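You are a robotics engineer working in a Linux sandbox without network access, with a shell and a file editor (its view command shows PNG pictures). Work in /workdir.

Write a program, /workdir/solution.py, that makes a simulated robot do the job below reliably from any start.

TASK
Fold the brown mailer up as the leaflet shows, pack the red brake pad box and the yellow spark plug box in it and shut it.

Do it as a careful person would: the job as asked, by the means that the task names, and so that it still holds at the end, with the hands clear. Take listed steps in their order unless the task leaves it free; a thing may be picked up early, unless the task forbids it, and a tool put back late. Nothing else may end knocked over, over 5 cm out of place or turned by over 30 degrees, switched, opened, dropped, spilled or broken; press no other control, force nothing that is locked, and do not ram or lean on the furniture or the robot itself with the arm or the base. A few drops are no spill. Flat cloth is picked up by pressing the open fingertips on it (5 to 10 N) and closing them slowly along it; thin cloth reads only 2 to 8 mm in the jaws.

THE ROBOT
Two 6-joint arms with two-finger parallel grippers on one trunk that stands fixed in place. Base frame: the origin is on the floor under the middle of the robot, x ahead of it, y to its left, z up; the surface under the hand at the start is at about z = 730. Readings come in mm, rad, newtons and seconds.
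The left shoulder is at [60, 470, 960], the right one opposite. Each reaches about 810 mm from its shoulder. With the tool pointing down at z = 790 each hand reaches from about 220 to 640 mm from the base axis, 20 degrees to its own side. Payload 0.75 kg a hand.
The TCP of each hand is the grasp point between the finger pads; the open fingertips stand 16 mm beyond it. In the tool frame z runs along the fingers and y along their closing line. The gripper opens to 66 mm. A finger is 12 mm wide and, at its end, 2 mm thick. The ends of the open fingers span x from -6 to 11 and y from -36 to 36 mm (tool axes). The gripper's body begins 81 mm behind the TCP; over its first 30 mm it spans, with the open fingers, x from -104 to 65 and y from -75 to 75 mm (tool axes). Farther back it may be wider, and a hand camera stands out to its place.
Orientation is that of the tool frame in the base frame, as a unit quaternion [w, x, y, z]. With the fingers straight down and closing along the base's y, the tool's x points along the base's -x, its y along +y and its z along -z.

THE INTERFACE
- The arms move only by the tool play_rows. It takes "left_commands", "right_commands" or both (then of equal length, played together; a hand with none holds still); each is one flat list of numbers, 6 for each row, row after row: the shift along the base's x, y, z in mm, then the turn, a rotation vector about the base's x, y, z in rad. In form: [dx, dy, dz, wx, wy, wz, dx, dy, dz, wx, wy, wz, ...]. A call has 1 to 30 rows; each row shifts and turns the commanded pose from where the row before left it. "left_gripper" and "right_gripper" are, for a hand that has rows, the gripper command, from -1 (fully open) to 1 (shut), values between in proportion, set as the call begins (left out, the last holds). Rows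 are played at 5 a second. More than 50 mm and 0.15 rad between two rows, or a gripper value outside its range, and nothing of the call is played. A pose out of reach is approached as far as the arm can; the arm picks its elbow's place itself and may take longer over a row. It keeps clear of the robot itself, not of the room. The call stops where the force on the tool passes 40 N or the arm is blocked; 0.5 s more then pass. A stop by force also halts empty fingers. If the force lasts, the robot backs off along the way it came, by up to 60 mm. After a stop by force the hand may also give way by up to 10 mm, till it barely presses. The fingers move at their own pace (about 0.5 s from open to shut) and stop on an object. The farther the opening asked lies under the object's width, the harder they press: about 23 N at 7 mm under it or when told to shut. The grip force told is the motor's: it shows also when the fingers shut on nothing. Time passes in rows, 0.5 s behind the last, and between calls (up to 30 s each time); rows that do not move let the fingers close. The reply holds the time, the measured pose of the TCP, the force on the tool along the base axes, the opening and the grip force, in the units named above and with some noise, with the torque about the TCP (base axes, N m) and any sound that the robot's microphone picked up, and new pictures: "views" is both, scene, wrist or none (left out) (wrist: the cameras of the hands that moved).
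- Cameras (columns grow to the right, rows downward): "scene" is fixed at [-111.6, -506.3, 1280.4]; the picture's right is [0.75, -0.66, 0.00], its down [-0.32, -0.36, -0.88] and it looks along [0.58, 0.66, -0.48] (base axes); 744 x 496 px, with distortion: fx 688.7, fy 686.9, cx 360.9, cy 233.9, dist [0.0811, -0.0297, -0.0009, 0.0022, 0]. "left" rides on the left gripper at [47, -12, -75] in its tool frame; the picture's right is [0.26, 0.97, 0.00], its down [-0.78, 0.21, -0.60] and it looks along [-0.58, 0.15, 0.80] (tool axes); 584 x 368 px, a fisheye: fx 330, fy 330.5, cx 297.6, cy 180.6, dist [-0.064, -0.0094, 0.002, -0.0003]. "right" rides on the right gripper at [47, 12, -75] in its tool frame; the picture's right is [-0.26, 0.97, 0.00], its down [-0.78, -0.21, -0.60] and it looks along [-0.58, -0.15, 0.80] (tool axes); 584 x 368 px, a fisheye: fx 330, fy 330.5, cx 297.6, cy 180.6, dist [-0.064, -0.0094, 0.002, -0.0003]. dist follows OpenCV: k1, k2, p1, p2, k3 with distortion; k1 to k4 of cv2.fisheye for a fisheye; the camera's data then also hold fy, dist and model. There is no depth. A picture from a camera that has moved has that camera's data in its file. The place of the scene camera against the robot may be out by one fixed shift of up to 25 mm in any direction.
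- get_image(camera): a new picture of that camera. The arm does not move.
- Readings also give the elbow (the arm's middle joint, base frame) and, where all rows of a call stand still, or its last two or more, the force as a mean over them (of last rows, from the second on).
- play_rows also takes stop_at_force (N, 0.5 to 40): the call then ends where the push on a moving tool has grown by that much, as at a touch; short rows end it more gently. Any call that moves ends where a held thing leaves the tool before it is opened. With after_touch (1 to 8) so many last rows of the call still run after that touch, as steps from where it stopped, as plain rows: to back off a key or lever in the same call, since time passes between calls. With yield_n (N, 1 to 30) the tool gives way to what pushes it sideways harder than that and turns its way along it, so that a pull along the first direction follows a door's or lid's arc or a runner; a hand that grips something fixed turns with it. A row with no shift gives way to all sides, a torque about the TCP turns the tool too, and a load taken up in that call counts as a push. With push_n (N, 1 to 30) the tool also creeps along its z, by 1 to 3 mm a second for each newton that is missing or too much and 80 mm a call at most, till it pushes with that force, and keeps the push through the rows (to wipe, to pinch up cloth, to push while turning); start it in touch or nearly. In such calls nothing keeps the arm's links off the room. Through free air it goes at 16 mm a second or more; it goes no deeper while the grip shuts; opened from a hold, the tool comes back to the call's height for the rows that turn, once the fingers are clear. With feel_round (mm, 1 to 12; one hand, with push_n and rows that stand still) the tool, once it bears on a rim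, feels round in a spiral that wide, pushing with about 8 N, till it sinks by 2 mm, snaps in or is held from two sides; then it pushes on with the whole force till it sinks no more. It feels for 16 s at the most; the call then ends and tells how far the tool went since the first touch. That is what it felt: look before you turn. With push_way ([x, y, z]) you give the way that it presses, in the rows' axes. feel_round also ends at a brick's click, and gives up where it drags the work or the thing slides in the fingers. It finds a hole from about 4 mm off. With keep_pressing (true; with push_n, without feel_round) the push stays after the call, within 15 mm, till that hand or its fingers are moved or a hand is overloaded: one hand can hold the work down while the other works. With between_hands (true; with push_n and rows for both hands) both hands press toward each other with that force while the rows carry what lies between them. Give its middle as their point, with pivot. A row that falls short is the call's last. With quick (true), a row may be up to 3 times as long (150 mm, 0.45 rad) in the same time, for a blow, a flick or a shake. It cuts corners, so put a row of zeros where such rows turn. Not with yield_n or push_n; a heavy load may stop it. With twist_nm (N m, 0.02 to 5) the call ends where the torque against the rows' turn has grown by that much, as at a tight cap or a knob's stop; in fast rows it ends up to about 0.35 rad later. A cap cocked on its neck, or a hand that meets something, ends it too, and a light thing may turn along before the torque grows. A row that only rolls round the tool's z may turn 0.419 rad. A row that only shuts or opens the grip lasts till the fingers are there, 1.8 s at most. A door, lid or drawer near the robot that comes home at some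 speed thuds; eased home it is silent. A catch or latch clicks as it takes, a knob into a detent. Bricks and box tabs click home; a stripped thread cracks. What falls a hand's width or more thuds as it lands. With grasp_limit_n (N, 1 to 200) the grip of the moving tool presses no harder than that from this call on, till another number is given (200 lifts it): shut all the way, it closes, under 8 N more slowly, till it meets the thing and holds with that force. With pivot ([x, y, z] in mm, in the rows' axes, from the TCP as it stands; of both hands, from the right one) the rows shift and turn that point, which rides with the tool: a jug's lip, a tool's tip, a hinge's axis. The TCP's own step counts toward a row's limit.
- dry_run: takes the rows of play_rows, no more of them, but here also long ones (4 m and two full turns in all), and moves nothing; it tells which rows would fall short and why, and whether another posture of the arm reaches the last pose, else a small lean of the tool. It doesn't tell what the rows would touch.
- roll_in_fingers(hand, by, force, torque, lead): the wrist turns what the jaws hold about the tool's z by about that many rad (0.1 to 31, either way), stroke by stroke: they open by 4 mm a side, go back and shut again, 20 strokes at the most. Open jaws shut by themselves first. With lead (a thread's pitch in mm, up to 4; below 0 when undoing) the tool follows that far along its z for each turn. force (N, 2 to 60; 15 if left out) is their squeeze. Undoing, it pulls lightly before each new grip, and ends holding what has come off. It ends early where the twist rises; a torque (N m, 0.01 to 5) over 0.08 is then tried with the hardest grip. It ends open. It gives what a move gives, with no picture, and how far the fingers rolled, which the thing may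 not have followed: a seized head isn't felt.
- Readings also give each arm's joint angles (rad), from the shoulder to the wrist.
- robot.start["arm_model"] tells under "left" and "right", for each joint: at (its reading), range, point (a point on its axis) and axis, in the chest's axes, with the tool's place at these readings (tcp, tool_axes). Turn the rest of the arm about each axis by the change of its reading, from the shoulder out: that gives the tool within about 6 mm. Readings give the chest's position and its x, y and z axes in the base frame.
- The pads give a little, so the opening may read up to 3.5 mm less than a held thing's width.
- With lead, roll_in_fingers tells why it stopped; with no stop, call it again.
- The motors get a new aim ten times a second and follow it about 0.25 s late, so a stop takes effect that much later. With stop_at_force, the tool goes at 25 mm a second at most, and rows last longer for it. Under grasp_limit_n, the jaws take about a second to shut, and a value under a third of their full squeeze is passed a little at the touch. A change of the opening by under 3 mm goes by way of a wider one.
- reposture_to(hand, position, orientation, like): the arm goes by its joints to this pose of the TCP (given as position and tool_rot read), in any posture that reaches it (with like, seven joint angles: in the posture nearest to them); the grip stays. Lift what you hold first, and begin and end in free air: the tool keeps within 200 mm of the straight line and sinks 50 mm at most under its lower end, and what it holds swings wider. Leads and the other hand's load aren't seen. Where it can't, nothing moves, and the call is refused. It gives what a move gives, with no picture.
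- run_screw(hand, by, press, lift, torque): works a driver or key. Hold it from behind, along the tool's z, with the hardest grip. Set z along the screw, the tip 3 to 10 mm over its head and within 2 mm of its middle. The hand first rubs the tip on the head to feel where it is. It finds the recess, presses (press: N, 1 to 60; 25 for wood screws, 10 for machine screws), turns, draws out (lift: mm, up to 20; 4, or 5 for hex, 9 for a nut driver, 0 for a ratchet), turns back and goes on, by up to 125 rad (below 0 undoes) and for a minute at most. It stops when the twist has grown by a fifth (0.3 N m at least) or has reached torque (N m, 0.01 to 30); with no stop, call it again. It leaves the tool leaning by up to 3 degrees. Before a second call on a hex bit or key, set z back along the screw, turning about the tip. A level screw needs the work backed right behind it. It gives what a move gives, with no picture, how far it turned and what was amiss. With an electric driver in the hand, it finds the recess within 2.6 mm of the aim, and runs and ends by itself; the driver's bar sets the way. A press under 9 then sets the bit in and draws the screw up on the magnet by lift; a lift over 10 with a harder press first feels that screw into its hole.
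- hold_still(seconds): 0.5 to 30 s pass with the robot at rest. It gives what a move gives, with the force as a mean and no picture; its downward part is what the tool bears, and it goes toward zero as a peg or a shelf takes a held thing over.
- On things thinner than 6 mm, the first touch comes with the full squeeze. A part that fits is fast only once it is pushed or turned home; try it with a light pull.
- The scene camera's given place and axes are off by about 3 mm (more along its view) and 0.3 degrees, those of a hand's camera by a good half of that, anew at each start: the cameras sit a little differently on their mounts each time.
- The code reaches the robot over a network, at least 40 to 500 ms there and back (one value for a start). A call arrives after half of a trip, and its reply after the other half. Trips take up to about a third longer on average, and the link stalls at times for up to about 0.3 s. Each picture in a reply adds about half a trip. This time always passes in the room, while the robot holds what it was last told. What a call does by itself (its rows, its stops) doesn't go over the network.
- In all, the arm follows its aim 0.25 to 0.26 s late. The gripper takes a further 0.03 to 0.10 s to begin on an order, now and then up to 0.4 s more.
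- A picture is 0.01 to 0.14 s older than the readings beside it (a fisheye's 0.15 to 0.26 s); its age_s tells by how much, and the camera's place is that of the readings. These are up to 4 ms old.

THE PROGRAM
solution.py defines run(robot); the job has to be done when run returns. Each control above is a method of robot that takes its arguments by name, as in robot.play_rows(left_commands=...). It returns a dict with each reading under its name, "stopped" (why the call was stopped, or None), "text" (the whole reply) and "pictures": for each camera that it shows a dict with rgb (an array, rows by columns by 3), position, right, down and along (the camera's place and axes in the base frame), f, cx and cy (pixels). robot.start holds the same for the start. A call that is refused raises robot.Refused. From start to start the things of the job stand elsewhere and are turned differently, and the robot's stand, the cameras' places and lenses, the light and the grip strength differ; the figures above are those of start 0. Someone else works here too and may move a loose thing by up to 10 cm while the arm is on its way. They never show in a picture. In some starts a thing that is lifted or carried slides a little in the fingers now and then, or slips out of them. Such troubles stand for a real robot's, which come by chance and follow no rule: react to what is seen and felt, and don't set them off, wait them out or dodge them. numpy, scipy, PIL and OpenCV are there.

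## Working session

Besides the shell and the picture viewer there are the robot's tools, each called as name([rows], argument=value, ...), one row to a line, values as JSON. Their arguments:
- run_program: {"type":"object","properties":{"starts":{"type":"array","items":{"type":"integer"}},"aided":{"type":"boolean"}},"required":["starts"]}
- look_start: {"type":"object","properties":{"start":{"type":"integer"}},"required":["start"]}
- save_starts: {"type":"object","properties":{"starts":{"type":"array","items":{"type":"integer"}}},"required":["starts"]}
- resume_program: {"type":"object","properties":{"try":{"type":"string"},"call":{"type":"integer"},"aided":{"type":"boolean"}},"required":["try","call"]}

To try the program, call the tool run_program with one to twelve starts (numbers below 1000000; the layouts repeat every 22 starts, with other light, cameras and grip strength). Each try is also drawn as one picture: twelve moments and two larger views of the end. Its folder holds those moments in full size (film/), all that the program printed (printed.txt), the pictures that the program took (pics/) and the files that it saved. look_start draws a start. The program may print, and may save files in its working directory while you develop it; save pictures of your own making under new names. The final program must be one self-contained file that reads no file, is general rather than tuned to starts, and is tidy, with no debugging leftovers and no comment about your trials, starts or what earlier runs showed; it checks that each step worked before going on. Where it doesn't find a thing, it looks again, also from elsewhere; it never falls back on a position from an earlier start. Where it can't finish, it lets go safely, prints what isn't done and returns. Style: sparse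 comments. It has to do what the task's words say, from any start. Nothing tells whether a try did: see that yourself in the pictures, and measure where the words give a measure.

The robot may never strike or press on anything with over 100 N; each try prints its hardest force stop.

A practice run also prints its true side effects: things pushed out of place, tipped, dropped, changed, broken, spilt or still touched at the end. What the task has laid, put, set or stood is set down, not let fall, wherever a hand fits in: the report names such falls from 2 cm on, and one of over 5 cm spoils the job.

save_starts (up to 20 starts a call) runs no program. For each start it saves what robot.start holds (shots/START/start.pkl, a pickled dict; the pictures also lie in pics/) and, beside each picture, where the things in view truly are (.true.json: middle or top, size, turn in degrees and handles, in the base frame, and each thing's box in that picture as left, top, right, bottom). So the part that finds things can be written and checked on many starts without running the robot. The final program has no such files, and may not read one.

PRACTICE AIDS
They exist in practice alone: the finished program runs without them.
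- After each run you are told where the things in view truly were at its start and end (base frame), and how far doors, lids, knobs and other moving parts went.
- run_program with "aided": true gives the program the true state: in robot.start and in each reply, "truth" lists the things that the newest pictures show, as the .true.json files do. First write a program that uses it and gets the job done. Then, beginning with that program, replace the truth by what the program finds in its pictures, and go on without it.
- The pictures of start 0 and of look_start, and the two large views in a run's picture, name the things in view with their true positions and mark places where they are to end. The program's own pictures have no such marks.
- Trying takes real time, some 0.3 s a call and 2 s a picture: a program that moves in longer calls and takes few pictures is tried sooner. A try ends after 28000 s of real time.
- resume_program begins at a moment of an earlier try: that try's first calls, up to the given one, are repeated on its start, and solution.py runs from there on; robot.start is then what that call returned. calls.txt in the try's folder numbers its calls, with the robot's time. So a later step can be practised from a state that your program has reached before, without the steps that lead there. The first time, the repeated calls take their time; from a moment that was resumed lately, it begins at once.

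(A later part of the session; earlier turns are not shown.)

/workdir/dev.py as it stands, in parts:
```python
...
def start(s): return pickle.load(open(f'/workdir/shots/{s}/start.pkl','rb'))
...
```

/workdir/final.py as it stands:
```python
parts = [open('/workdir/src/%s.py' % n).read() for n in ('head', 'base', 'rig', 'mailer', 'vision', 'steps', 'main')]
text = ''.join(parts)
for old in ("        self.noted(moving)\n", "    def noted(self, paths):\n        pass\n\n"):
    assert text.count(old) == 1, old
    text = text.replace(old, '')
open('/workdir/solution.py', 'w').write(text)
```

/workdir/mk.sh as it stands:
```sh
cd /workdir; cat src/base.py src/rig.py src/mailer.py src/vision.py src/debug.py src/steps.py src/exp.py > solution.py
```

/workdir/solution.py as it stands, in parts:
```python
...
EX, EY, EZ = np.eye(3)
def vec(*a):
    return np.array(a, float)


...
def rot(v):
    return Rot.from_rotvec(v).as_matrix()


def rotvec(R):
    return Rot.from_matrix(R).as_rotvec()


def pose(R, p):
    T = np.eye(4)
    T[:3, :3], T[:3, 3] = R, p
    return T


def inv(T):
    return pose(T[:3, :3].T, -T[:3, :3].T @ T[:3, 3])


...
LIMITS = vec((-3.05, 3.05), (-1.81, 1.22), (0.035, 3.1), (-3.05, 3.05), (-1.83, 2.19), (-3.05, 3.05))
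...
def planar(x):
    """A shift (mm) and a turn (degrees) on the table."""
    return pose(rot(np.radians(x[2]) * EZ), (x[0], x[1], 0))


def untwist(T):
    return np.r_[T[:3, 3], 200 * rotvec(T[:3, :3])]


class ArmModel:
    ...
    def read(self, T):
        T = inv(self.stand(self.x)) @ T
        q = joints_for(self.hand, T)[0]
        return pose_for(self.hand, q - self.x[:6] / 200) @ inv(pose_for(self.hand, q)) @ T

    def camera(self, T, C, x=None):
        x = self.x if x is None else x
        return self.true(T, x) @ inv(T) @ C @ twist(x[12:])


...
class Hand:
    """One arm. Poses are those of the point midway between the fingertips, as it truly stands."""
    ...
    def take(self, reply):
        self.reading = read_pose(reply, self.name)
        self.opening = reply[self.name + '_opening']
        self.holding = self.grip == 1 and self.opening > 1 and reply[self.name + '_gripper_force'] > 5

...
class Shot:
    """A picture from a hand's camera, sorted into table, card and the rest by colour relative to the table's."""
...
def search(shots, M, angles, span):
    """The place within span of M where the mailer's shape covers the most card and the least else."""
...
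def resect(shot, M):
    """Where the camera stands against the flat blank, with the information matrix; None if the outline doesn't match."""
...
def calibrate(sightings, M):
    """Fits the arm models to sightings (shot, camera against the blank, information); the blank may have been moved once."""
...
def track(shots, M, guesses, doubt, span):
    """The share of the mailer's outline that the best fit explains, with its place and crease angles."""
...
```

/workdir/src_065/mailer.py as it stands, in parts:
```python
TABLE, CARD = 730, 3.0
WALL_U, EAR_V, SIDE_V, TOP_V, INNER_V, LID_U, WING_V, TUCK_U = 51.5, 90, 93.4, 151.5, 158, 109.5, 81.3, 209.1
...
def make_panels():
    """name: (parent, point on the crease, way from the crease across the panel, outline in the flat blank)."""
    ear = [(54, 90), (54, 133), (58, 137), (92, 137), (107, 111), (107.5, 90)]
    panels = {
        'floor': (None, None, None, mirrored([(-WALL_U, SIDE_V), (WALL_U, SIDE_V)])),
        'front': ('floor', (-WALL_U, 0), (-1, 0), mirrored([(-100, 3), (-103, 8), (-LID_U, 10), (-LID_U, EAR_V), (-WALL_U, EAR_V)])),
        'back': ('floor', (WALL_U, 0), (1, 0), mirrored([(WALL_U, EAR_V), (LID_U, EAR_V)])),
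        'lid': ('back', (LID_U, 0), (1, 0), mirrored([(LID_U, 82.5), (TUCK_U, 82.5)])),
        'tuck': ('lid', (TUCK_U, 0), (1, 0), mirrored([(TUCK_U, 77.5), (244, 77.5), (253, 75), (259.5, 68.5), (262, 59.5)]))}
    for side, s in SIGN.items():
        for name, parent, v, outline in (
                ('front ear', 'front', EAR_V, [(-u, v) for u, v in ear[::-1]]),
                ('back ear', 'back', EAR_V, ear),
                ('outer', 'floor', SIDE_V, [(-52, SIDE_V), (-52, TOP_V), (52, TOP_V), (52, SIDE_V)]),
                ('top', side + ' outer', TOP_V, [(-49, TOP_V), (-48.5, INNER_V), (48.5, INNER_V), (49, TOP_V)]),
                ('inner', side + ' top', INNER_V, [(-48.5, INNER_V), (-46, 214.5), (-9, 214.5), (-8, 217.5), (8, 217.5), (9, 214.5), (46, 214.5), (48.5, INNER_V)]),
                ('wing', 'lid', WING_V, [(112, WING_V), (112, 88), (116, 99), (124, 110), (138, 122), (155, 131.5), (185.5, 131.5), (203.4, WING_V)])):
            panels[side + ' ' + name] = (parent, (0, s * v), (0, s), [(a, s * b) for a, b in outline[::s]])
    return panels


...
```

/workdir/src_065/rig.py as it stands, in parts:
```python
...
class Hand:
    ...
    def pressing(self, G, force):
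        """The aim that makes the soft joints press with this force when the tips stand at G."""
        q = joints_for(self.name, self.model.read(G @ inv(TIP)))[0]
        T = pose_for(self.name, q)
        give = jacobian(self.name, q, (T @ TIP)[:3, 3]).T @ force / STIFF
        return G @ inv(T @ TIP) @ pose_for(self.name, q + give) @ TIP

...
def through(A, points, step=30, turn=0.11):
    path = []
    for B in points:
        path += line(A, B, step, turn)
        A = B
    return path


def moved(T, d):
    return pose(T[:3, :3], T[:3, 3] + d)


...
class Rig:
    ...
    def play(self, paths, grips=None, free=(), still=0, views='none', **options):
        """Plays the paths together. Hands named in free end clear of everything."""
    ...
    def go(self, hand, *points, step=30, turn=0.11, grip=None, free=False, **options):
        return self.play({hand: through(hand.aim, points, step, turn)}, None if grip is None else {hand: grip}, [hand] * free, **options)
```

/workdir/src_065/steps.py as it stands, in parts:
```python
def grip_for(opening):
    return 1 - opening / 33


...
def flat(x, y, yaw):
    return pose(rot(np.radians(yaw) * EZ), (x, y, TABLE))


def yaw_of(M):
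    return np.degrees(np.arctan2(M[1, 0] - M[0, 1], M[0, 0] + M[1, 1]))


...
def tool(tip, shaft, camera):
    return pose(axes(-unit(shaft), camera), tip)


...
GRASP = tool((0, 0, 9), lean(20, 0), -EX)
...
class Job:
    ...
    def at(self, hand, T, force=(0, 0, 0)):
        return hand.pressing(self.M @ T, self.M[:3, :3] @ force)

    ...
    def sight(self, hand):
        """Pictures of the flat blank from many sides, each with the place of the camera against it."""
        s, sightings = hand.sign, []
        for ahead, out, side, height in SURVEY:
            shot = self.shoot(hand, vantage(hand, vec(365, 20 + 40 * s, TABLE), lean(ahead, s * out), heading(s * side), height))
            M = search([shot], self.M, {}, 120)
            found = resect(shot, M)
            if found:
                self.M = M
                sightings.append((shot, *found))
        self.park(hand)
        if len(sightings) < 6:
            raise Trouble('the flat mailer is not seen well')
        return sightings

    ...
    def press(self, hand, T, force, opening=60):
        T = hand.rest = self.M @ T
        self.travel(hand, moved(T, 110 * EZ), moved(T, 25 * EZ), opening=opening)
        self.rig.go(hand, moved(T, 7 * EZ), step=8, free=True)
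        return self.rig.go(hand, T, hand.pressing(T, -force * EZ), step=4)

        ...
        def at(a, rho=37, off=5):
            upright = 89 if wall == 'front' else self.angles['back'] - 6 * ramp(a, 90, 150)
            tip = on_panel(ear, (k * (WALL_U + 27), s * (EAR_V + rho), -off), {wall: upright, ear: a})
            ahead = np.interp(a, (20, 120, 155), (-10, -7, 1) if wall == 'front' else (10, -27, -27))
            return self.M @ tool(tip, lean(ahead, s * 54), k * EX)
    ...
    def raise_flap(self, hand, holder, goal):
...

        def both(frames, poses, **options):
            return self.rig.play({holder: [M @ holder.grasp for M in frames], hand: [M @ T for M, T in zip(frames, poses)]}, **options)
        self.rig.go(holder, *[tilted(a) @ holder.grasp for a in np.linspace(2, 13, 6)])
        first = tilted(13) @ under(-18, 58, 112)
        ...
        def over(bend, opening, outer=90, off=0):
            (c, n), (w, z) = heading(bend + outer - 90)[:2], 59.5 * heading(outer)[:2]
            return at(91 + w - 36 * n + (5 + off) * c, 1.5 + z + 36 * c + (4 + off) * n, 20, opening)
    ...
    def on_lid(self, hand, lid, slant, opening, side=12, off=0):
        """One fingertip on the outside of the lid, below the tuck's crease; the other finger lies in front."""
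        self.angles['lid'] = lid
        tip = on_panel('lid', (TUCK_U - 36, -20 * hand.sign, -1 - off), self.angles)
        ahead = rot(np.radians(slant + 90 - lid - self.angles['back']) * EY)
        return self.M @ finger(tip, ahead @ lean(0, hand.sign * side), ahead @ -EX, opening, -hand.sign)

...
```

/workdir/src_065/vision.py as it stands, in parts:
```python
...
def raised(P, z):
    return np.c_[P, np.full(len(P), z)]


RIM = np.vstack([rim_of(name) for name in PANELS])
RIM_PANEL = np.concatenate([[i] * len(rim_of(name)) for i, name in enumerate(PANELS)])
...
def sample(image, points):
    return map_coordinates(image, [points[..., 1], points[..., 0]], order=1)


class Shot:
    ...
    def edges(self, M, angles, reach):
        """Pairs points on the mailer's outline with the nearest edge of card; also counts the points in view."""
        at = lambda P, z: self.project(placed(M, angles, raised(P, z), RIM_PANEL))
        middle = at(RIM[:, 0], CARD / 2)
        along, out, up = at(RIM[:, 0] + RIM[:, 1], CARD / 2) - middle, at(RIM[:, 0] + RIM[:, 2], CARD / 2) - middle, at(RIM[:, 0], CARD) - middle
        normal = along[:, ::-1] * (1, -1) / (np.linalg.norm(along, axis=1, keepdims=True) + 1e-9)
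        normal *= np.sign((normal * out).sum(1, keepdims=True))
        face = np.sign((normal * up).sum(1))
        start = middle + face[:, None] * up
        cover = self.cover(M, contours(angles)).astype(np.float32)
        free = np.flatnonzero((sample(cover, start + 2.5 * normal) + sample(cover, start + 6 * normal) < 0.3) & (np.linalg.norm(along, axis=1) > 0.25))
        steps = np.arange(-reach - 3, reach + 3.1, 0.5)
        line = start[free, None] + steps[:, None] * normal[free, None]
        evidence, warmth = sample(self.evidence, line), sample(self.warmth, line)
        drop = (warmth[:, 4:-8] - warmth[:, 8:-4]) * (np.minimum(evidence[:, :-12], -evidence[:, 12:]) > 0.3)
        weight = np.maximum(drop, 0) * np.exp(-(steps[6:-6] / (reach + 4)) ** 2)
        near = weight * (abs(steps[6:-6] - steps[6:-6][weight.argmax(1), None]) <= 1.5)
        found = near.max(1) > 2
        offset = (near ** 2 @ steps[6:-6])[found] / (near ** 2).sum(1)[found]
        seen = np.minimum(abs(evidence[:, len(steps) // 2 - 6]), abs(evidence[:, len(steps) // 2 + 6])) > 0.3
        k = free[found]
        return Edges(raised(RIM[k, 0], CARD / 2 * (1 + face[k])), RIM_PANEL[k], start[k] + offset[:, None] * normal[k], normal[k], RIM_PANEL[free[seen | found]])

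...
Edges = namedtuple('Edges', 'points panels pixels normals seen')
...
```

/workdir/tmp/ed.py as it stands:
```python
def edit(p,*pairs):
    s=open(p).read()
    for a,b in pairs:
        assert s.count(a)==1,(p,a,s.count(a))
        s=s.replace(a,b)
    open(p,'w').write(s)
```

```bash
cd /workdir && cat tmp/ed.py && awk 'length>140{print FILENAME": "FNR": "$0}' src/base.py src/rig.py src/mailer.py src/vision.py src/steps.py; grep -n "sag(" -r src/*.py tmp/off.py
```

```text
def edit(p,*pairs):
    s=open(p).read()
    for a,b in pairs:
        assert s.count(a)==1,(p,a,s.count(a))
        s=s.replace(a,b)
    open(p,'w').write(s)
src/rig.py: 79:     n = 1 + int(max(np.linalg.norm(B[:3, 3] - A[:3, 3]) / step, *(6 * np.linalg.norm(rotvec(Q @ P.T)) / turn for P, Q in zip(rough, rough[1:]))))
src/rig.py: 101:         rooms = vec(gap, spare - 15, np.maximum(x - 179, z - 838).min(), (435 + z / 4 - x).min(), 100 * np.minimum(q - LIMITS[:, 0], LIMITS[:, 1] - q).min(), 60 * q[4])
src/mailer.py: 26:                 ('inner', side + ' top', INNER_V, [(-48.5, INNER_V), (-46, 214.5), (-9, 214.5), (-8, 217.5), (8, 217.5), (9, 214.5), (46, 214.5), (48.5, INNER_V)]),
src/mailer.py: 27:                 ('wing', 'lid', WING_V, [(112, WING_V), (112, 88), (116, 99), (124, 110), (138, 122), (155, 131.5), (185.5, 131.5), (203.4, WING_V)])):
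src/vision.py: 17:     return np.vstack([np.linspace(a, b, int(np.linalg.norm(b - a) / step) + 1, endpoint=False) for a, b in zip(corners, np.roll(corners, -1, 0))])
src/vision.py: 89:         along, out, up = at(RIM[:, 0] + RIM[:, 1], CARD / 2) - middle, at(RIM[:, 0] + RIM[:, 2], CARD / 2) - middle, at(RIM[:, 0], CARD) - middle
src/vision.py: 95:         free = np.flatnonzero((sample(cover, start + 2.5 * normal) + sample(cover, start + 6 * normal) < 0.3) & (np.linalg.norm(along, axis=1) > 0.25))
src/vision.py: 106:         return Edges(raised(RIM[k, 0], CARD / 2 * (1 + face[k])), RIM_PANEL[k], start[k] + offset[:, None] * normal[k], normal[k], RIM_PANEL[free[seen | found]])
src/vision.py: 173:         rows = [root @ untwist(inv(M @ planar(x[3 * (i < moved_at):]) @ camera) @ shot.hand.model.camera(shot.reading, shot.given, errors[shot.hand.model]))
src/steps.py: 154:         return flat(*self.M[:2, 3], np.clip(yaw_of(self.M), -8, 8)) @ tool((ahead, s * max(out, 30 - s * self.M[1, 3]), 190), lean(0, 5 * s), s * EY)
src/steps.py: 380:             go(hand, *[over(bend, 56, outer) for bend, outer in (*np.linspace(hook, (110, 62), 5), *np.linspace((108, 66), (100, 90), 6))], step=6)
src/steps.py: 453:                 ways = [(place @ pose(rot(np.radians(turn + skew) * EZ) @ rot(np.radians(a) * EX) @ GRASP[:3, :3], GRASP[:3, 3]), abs(a) + 1.5 * abs(skew))
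src/steps.py: 457:                 if found and found[1] == size and np.linalg.norm((found[0] - place)[:3, 3]) < 8 and abs(found[0][:3, 0] @ place[:3, 0]) > 0.99:
src/steps.py: 599:         go(hand, *[self.on_lid(hand, lid, slant, 50) for lid, slant in ((71, 60), (76, 80), (84, 98), (90, 108))], grip=grip_for(50), step=4)
src/steps.py: 628:         steps += [Step(hand.name + ' side wall', partial(self.close_side, hand, holder), {hand.name + ' outer': 80, hand.name + ' top': 50, hand.name + ' inner': 50},
src/steps.py: 631:         steps += [Step(hand.name + ' wing and tuck', partial(self.fold_flaps, hand, holder), {hand.name + ' wing': 75, 'tuck': 60}) for hand, holder in ((R, L), (L, R))]
src/rig.py:9:def sag(hand, q):
src/rig.py:39:        return pose_for(self.name, q + PLAY * self.slack - sag(self.name, q)) @ inv(pose_for(self.name, q)) @ T
```

```bash
cd /workdir && python3 - <<'EOF'
import sys; sys.path.insert(0,'tmp')
from ed import edit
edit('src/rig.py',
("def sag(hand, q):","def sag(q):"),("sag(self.name, q)","sag(q)"),
("""    n = 1 + int(max(np.linalg.norm(B[:3, 3] - A[:3, 3]) / step, *(6 * np.linalg.norm(rotvec(Q @ P.T)) / turn for P, Q in zip(rough, rough[1:]))))
""","""    fastest = 6 * max(np.linalg.norm(rotvec(Q @ P.T)) for P, Q in zip(rough, rough[1:]))
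    n = 1 + int(max(np.linalg.norm(B[:3, 3] - A[:3, 3]) / step, fastest / turn))
"""),
("""        rooms = vec(gap, spare - 15, np.maximum(x - 179, z - 838).min(), (435 + z / 4 - x).min(), 100 * np.minimum(q - LIMITS[:, 0], LIMITS[:, 1] - q).min(), 60 * q[4])
""","""        base, leaflet = np.maximum(x - 179, z - 838).min(), (435 + z / 4 - x).min()
        rooms = vec(gap, spare - 15, base, leaflet, 100 * np.minimum(q - LIMITS[:, 0], LIMITS[:, 1] - q).min(), 60 * q[4])
"""),
("        return self.play({hand: through(","        self.play({hand: through("))
edit('src/mailer.py',
("""(107, 111), (107.5, 90)]
""","""(107, 111), (107.5, 90)]
    inner = [(-48.5, INNER_V), (-46, 214.5), (-9, 214.5), (-8, 217.5), (8, 217.5), (9, 214.5), (46, 214.5), (48.5, INNER_V)]
    wing = [(112, WING_V), (112, 88), (116, 99), (124, 110), (138, 122), (155, 131.5), (185.5, 131.5), (203.4, WING_V)]
"""),
("INNER_V, [(-48.5, INNER_V), (-46, 214.5), (-9, 214.5), (-8, 217.5), (8, 217.5), (9, 214.5), (46, 214.5), (48.5, INNER_V)]),","INNER_V, inner),"),
("WING_V, [(112, WING_V), (112, 88), (116, 99), (124, 110), (138, 122), (155, 131.5), (185.5, 131.5), (203.4, WING_V)])):","WING_V, wing)):"))
edit('src/vision.py',
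("""    return np.vstack([np.linspace(a, b, int(np.linalg.norm(b - a) / step) + 1, endpoint=False) for a, b in zip(corners, np.roll(corners, -1, 0))])
""","""    sides = zip(corners, np.roll(corners, -1, 0))
    return np.vstack([np.linspace(a, b, int(np.linalg.norm(b - a) / step) + 1, endpoint=False) for a, b in sides])
"""),
("""        along, out, up = at(RIM[:, 0] + RIM[:, 1], CARD / 2) - middle, at(RIM[:, 0] + RIM[:, 2], CARD / 2) - middle, at(RIM[:, 0], CARD) - middle
""","""        along, out = (at(RIM[:, 0] + RIM[:, i], CARD / 2) - middle for i in (1, 2))
        up = at(RIM[:, 0], CARD) - middle
"""),
("""        free = np.flatnonzero((sample(cover, start + 2.5 * normal) + sample(cover, start + 6 * normal) < 0.3) & (np.linalg.norm(along, axis=1) > 0.25))
""","""        hidden = sample(cover, start + 2.5 * normal) + sample(cover, start + 6 * normal)
        free = np.flatnonzero((hidden < 0.3) & (np.linalg.norm(along, axis=1) > 0.25))
"""),
("""        line = start[free, None] + steps[:, None] * normal[free, None]
        evidence, warmth = sample(self.evidence, line), sample(self.warmth, line)
""","""        probes = start[free, None] + steps[:, None] * normal[free, None]
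        evidence, warmth = sample(self.evidence, probes), sample(self.warmth, probes)
"""),
("""        return Edges(raised(RIM[k, 0], CARD / 2 * (1 + face[k])), RIM_PANEL[k], start[k] + offset[:, None] * normal[k], normal[k], RIM_PANEL[free[seen | found]])
""","""        points, pixels = raised(RIM[k, 0], CARD / 2 * (1 + face[k])), start[k] + offset[:, None] * normal[k]
        return Edges(points, RIM_PANEL[k], pixels, normal[k], RIM_PANEL[free[seen | found]])
"""),
("""        rows = [root @ untwist(inv(M @ planar(x[3 * (i < moved_at):]) @ camera) @ shot.hand.model.camera(shot.reading, shot.given, errors[shot.hand.model]))
""","""        modelled = lambda shot: shot.hand.model.camera(shot.reading, shot.given, errors[shot.hand.model])
        rows = [root @ untwist(inv(M @ planar(x[3 * (i < moved_at):]) @ camera) @ modelled(shot))
"""))
edit('src/steps.py',
("""        s = hand.sign
        return flat(*self.M[:2, 3], np.clip(yaw_of(self.M), -8, 8)) @ tool(""","""        s, frame = hand.sign, flat(*self.M[:2, 3], np.clip(yaw_of(self.M), -8, 8))
        return frame @ tool("""),
("""            go(hand, *[over(bend, 56, outer) for bend, outer in (*np.linspace(hook, (110, 62), 5), *np.linspace((108, 66), (100, 90), 6))], step=6)
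""","""            stages = (*np.linspace(hook, (110, 62), 5), *np.linspace((108, 66), (100, 90), 6))
            go(hand, *[over(bend, 56, outer) for bend, outer in stages], step=6)
"""),
("""                ways = [(place @ pose(rot(np.radians(turn + skew) * EZ) @ rot(np.radians(a) * EX) @ GRASP[:3, :3], GRASP[:3, 3]), abs(a) + 1.5 * abs(skew))
                        for turn""","""                ways = [(place @ pose(rot(np.radians(turn + skew) * EZ) @ rot(np.radians(a) * EX) @ GRASP[:3, :3], GRASP[:3, 3]),
                         abs(a) + 1.5 * abs(skew)) for turn"""),
("""                if found and found[1] == size and np.linalg.norm((found[0] - place)[:3, 3]) < 8 and abs(found[0][:3, 0] @ place[:3, 0]) > 0.99:
                    return moved(T, (found[0] - place)[:3, 3]), size[1]
""","""                if found and found[1] == size:
                    shift = (found[0] - place)[:3, 3]
                    if np.linalg.norm(shift) < 8 and abs(found[0][:3, 0] @ place[:3, 0]) > 0.99:
                        return moved(T, shift), size[1]
"""),
("""        go(hand, *[self.on_lid(hand, lid, slant, 50) for lid, slant in ((71, 60), (76, 80), (84, 98), (90, 108))], grip=grip_for(50), step=4)
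""","""        home = [self.on_lid(hand, lid, slant, 50) for lid, slant in ((71, 60), (76, 80), (84, 98), (90, 108))]
        go(hand, *home, grip=grip_for(50), step=4)
"""),
("        return self.rig.go(hand, T, hand.pressing(T, -force * EZ), step=4)","        self.rig.go(hand, T, hand.pressing(T, -force * EZ), step=4)"),
("""        def both(frames, poses, **options):
            return self.rig.play({holder: [M @ holder.grasp for M in frames], hand: [M @ T for M, T in zip(frames, poses)]}, **options)
""","""        def both(frames, poses):
            self.rig.play({holder: [M @ holder.grasp for M in frames], hand: [M @ T for M, T in zip(frames, poses)]})
"""),
("""partial(self.close_side, hand, holder), {hand.name + ' outer'""","""partial(self.close_side, hand, holder),
                       {hand.name + ' outer'"""),
("""{hand.name + ' wing': 75, 'tuck': 60}) for hand, holder in""","""{hand.name + ' wing': 75, 'tuck': 60})
                  for hand, holder in"""))
EOF
python3 final.py && wc solution.py && (time python3 tmp/smoke.py 201) 2>&1 | tail -8 && python3 tmp/smoke.py 2 0.02 | tail -12
```

```text
 1304  8243 62394 solution.py
calls 307

real	0m6.795s
user	0m6.328s
sys	0m0.214s
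left side wall: stopped in row 2: force
calls 311
```

```bash
cd /workdir && ls runs | tail -5; ls runs/$(ls runs | tail -1) | head; ls runs/065*/ 2>/dev/null | head -20; df -h /workdir | tail -1
```

```text
065_start210
065_start212
065_start214
065_start215
065_start219
c100_left.png
c10_left.png
c11_left.png
c13_right.png
c144_right.png
c145_left.png
c14_right.png
c15_right.png
c16_right.png
c17_right.png
runs/065_start201/:
c10_left.png
c118_right.png
c119_left.png
c11_left.png
c13_right.png
c14_right.png
c15_right.png
c162_right.png
c163_left.png
c16_right.png
c17_right.png
c18_right.png
c19_right.png
c204_left.png
c205_right.png
c207_right.png
c208_right.png
c20_right.png
c215_right.png
/dev/vda        252G  8.0G   74G  10% /
```

```bash
cd /workdir
cat > tmp/same.py <<'EOF'
import pickle, types, numpy as np
def load(text):
    m = types.ModuleType('m'); exec(text, m.__dict__); return m
old = load(''.join(open('/workdir/src_065/%s.py' % n).read() for n in ('base','rig','mailer','vision','steps')))
new = load(open('/workdir/solution.py').read())
log = pickle.load(open('/workdir/runs/065_start201/log.pkl','rb'))
def go(m):
    hands = {h: m.Hand(h, log[0]) for h in m.HANDS}
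    M, S = m.flat(320,30,0), []
    out = []
    for r in log[1:]:
        if not r.get('pictures'): continue
        for h, p in r['pictures'].items():
            hands[h].take(r); shot = m.Shot(hands[h], p)
            if r['where'] == 'sight' if 'where' in r else False:
                M2 = m.search([shot], M, {}, 120); f = m.resect(shot, M2)
                if f: M = M2; S.append((shot, *f))
    M, cost = m.calibrate(S, M)
    k = [i for i, r in enumerate(log) if i and r.get('pictures') and r['where'] == 'look'][-2:]
    shots = []
    for i in k:
        for h, p in log[i]['pictures'].items():
            hands[h].take(log[i]); shots.append(m.Shot(hands[h], p))
    j = log[k[0]]['job']
    q, M3, A = m.track(shots, j['M'], (j['angles'],), ['lid','front'], 30)
    return np.r_[len(S), M[:2,3], cost, q, M3[:2,3], list(A.values())]
a, b = go(old), go(new)
print(a.round(2)); print(abs(a-b).max())
EOF
python3 tmp/same.py
```

```text
[ 20.   326.42 -29.79   2.54   0.94 356.42  46.47  91.    89.97  88.35
 107.96  82.86  89.23  88.4   90.96  90.    89.07  81.86  87.49  88.93
  91.13  90.    88.58]
0.0
```

run_program(starts=[220,221,222,223,224,225,226,227,228,229,230,231], aided=false)

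```text
start 220: the program ran to its end; ended at 1009 s after 356 calls; force stops 0; side effects: none; picture: runs/066_start220/film.png
truly, at the start (base frame, mm): brown mailer middle [326.0, 69.0, 731.0], turned -91.0 degrees; red brake pad box middle [545.0, -132.0, 741.0], turned -55.0 degrees; brown mailer inside top [330.0, 69.0, 733.0], turned -91.0 degrees; yellow spark plug box middle [529.0, -232.0, 741.0], turned 115.0 degrees; brown mailer back wall middle [407.0, 67.0, 731.0], turned to -0.0 degrees (shut 90.0, open 0.0); brown mailer left back ear middle [408.0, 180.0, 731.0], turned to 0.0 degrees (shut 90.0, open 0.0); blue jet kit box middle [342.0, -197.0, 739.0], turned -74.0 degrees; brown mailer left outer wall middle [330.0, 192.0, 731.0], turned to -0.0 degrees (shut 90.0, open 0.0); brown mailer left lid wing middle [489.0, 168.0, 731.0], turned to 0.0 degrees (shut 90.0, open 0.0); brown mailer lid middle [486.0, 65.0, 731.0], turned to -0.0 degrees (shut 90.0, open 0.0); round orange lens middle [405.0, -300.0, 754.0], turned -90.0 degrees; brown mailer left wall top middle [330.0, 224.0, 731.0], turned to -0.0 degrees (shut 90.0, open 0.0); round orange lens middle [305.0, -300.0, 754.0], turned -90.0 degrees; brown mailer right inner wall middle [321.0, -117.0, 731.0], turned to -0.0 degrees (shut 90.0, open 0.0); brown mailer right wall top middle [322.0, -86.0, 731.0], turned to -0.0 degrees (shut 90.0, open 0.0); brown mailer left inner wall middle [331.0, 256.0, 731.0], turned to -0.0 degrees (shut 90.0, open 0.0)
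truly, at the end (base frame, mm): brown mailer left wall top middle [365.0, 127.0, 789.0], turned to 93.1 degrees (shut 90.0, open 0.0); brown mailer right wall top middle [350.0, -53.0, 789.0], turned to 93.7 degrees (shut 90.0, open 0.0); brown mailer left outer wall middle [366.0, 130.0, 761.0], turned to 89.5 degrees (shut 90.0, open 0.0); brown mailer right outer wall middle [350.0, -56.0, 761.0], turned to 89.5 degrees (shut 90.0, open 0.0); brown mailer right lid wing middle [352.0, -45.0, 766.0], turned to 89.9 degrees (shut 90.0, open 0.0); brown mailer left lid wing middle [366.0, 118.0, 766.0], turned to 91.1 degrees (shut 90.0, open 0.0); brown mailer left inner wall middle [365.0, 123.0, 761.0], turned to 86.1 degrees (shut 90.0, open 0.0); brown mailer right inner wall middle [350.0, -49.0, 761.0], turned to 85.5 degrees (shut 90.0, open 0.0); blue jet kit box middle [342.0, -197.0, 739.0], turned -74.0 degrees; brown mailer lid middle [359.0, 37.0, 787.0], turned to 92.3 degrees (shut 90.0, open 0.0); round orange lens middle [305.0, -300.0, 754.0], turned -90.0 degrees; brown mailer front wall middle [306.0, 41.0, 760.0], turned to 90.1 degrees (shut 90.0, open 0.0); brown mailer tuck flap middle [309.0, 41.0, 759.0], turned to 87.2 degrees (shut 90.0, open 0.0); round orange lens middle [405.0, -300.0, 754.0], turned -90.0 degrees; brown mailer back wall middle [409.0, 33.0, 761.0], turned to 90.4 degrees (shut 90.0, open 0.0); chrome reflector bowl middle [370.0, -385.0, 741.0], turned -90.0 degrees
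truly, parts that move: brown mailer back wall turns from 90 (shut) to 0 (open) degrees: -0 at the start, -0 to 139.9 on the way, 90.4 at the end; brown mailer left back ear turns from 90 (shut) to 0 (open) degrees: 0 at the start, -14.4 to 140.2 on the way, 89.4 at the end; brown mailer left outer wall turns from 90 (shut) to 0 (open) degrees: -0 at the start, -0 to 90.4 on the way, 89.5 at the end; brown mailer left lid wing turns from 90 (shut) to 0 (open) degrees: 0 at the start, -0.7 to 154.1 on the way, 91.1 at the end; brown mailer lid turns from 90 (shut) to 0 (open) degrees: -0 at the start, -5.2 to 92.3 on the way, 92.3 at the end; brown mailer left wall top turns from 90 (shut) to 0 (open) degrees: -0 at the start, -0 to 96.7 on the way, 93.1 at the end; brown mailer right inner wall turns from 90 (shut) to 0 (open) degrees: -0 at the start, -0 to 109 on the way, 85.5 at the end; brown mailer right wall top turns from 90 (shut) to 0 (open) degrees: -0 at the start, -0 to 97.8 on the way, 93.7 at the end

start 221: the program ran to its end; ended at 997 s after 340 calls; force stops 0; side effects: none; picture: runs/066_start221/film.png
truly, at the start (base frame, mm): brown mailer middle [354.0, 38.0, 731.0], turned -57.0 degrees; red brake pad box middle [487.0, -222.0, 741.0], turned 158.0 degrees; brown mailer inside top [358.0, 41.0, 733.0], turned -57.0 degrees; yellow spark plug box middle [564.0, -140.0, 741.0], turned -109.0 degrees; round orange lens middle [405.0, -300.0, 754.0], turned -90.0 degrees; round orange lens middle [305.0, -300.0, 754.0], turned -90.0 degrees; blue jet kit box middle [323.0, -163.0, 739.0], turned -121.0 degrees; chrome reflector bowl middle [370.0, -385.0, 741.0], turned -90.0 degrees; brown mailer right inner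 wall middle [456.0, -118.0, 731.0], turned to -0.0 degrees (shut 90.0, open 0.0); brown mailer right front ear middle [349.0, -99.0, 731.0], turned to -0.0 degrees (shut 90.0, open 0.0); large white bulb middle [280.0, -417.0, 757.0], turned -90.0 degrees; brown mailer right wall top middle [439.0, -91.0, 731.0], turned to -0.0 degrees (shut 90.0, open 0.0); brown mailer right outer wall middle [421.0, -64.0, 731.0], turned to -0.0 degrees (shut 90.0, open 0.0); black lamp housing middle [485.0, -435.0, 744.0], turned -90.0 degrees; red reflector button middle [360.0, -457.0, 737.0], turned -90.0 degrees; brown mailer left front ear middle [227.0, 90.0, 731.0], turned to -0.0 degrees (shut 90.0, open 0.0)
truly, at the end (base frame, mm): brown mailer right wall top middle [357.0, -60.0, 789.0], turned to 94.0 degrees (shut 90.0, open 0.0); brown mailer left wall top middle [382.0, 118.0, 789.0], turned to 93.1 degrees (shut 90.0, open 0.0); brown mailer right outer wall middle [357.0, -64.0, 761.0], turned to 89.5 degrees (shut 90.0, open 0.0); brown mailer right lid wing middle [360.0, -52.0, 766.0], turned to 90.4 degrees (shut 90.0, open 0.0); brown mailer right inner wall middle [358.0, -56.0, 761.0], turned to 85.3 degrees (shut 90.0, open 0.0); brown mailer left outer wall middle [382.0, 122.0, 761.0], turned to 89.5 degrees (shut 90.0, open 0.0); brown mailer left lid wing middle [382.0, 109.0, 766.0], turned to 92.3 degrees (shut 90.0, open 0.0); blue jet kit box middle [323.0, -163.0, 739.0], turned -121.0 degrees; brown mailer left inner wall middle [382.0, 115.0, 761.0], turned to 86.2 degrees (shut 90.0, open 0.0); brown mailer lid middle [370.0, 29.0, 787.0], turned to 91.9 degrees (shut 90.0, open 0.0); round orange lens middle [305.0, -300.0, 754.0], turned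 -90.0 degrees; brown mailer front wall middle [319.0, 36.0, 760.0], turned to 89.8 degrees (shut 90.0, open 0.0); brown mailer tuck flap middle [321.0, 36.0, 759.0], turned to 87.6 degrees (shut 90.0, open 0.0); round orange lens middle [405.0, -300.0, 754.0], turned -90.0 degrees; brown mailer back wall middle [420.0, 22.0, 761.0], turned to 90.7 degrees (shut 90.0, open 0.0); chrome reflector bowl middle [370.0, -385.0, 741.0], turned -90.0 degrees
truly, parts that move: brown mailer right inner wall turns from 90 (shut) to 0 (open) degrees: -0 at the start, -0 to 111.7 on the way, 85.3 at the end; brown mailer right front ear turns from 90 (shut) to 0 (open) degrees: -0 at the start, -14.2 to 149.9 on the way, 89.4 at the end; brown mailer right wall top turns from 90 (shut) to 0 (open) degrees: -0 at the start, -0 to 98.7 on the way, 94 at the end; brown mailer right outer wall turns from 90 (shut) to 0 (open) degrees: -0 at the start, -0 to 90.4 on the way, 89.5 at the end; brown mailer left front ear turns from 90 (shut) to 0 (open) degrees: -0 at the start, -15.3 to 154.2 on the way, 89.4 at the end; brown mailer front wall turns from 90 (shut) to 0 (open) degrees: 0 at the start, 0 to 141.2 on the way, 89.8 at the end; brown mailer left outer wall turns from 90 (shut) to 0 (open) degrees: -0 at the start, -0 to 90.4 on the way, 89.5 at the end; brown mailer left wall top turns from 90 (shut) to 0 (open) degrees: -0 at the start, -0.1 to 98.6 on the way, 93.1 at the end

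start 222: the program ran to its end; ended at 954 s after 332 calls; force stops 0; side effects: none; picture: runs/066_start222/film.png
truly, at the start (base frame, mm): brown mailer middle [372.0, 30.0, 731.0], turned -93.0 degrees; red brake pad box middle [545.0, -171.0, 741.0], turned -118.0 degrees; brown mailer inside top [376.0, 30.0, 733.0], turned -93.0 degrees; yellow spark plug box middle [484.0, -243.0, 741.0], turned -87.0 degrees; brown mailer left front ear middle [300.0, 147.0, 731.0], turned to -0.0 degrees (shut 90.0, open 0.0); brown mailer left outer wall middle [380.0, 152.0, 731.0], turned to -0.0 degrees (shut 90.0, open 0.0); brown mailer left wall top middle [382.0, 185.0, 731.0], turned to -0.0 degrees (shut 90.0, open 0.0); brown mailer front wall middle [292.0, 35.0, 731.0], turned to 0.0 degrees (shut 90.0, open 0.0); round orange lens middle [355.0, -300.0, 754.0], turned -90.0 degrees; brown mailer left inner wall middle [383.0, 216.0, 731.0], turned to -0.0 degrees (shut 90.0, open 0.0); brown mailer left back ear middle [458.0, 138.0, 731.0], turned to 0.0 degrees (shut 90.0, open 0.0); brown mailer right inner wall middle [361.0, -156.0, 731.0], turned to -0.0 degrees (shut 90.0, open 0.0); brown mailer right wall top middle [363.0, -124.0, 731.0], turned to -0.0 degrees (shut 90.0, open 0.0); blue jet kit box middle [396.0, -232.0, 739.0], turned -94.0 degrees; brown mailer right front ear middle [286.0, -77.0, 731.0], turned to -0.0 degrees (shut 90.0, open 0.0); brown mailer back wall middle [453.0, 25.0, 731.0], turned to -0.0 degrees (shut 90.0, open 0.0)
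truly, at the end (base frame, mm): brown mailer right wall top middle [366.0, -58.0, 789.0], turned to 93.9 degrees (shut 90.0, open 0.0); brown mailer left wall top middle [373.0, 122.0, 789.0], turned to 92.5 degrees (shut 90.0, open 0.0); brown mailer right outer wall middle [366.0, -62.0, 761.0], turned to 89.5 degrees (shut 90.0, open 0.0); brown mailer left outer wall middle [373.0, 125.0, 761.0], turned to 89.5 degrees (shut 90.0, open 0.0); brown mailer right lid wing middle [368.0, -51.0, 766.0], turned to 88.9 degrees (shut 90.0, open 0.0); brown mailer left lid wing middle [374.0, 113.0, 766.0], turned to 92.1 degrees (shut 90.0, open 0.0); brown mailer left inner wall middle [373.0, 118.0, 761.0], turned to 86.7 degrees (shut 90.0, open 0.0); brown mailer right inner wall middle [366.0, -55.0, 761.0], turned to 85.4 degrees (shut 90.0, open 0.0); blue jet kit box middle [396.0, -232.0, 739.0], turned -94.0 degrees; brown mailer lid middle [371.0, 32.0, 787.0], turned to 92.3 degrees (shut 90.0, open 0.0); round orange lens middle [355.0, -300.0, 754.0], turned -90.0 degrees; brown mailer front wall middle [318.0, 34.0, 760.0], turned to 90.1 degrees (shut 90.0, open 0.0); brown mailer tuck flap middle [321.0, 34.0, 759.0], turned to 87.2 degrees (shut 90.0, open 0.0); brown mailer back wall middle [421.0, 30.0, 761.0], turned to 90.4 degrees (shut 90.0, open 0.0); round orange lens middle [455.0, -302.0, 754.0], turned -90.0 degrees; chrome reflector bowl middle [420.0, -385.0, 741.0], turned -90.0 degrees
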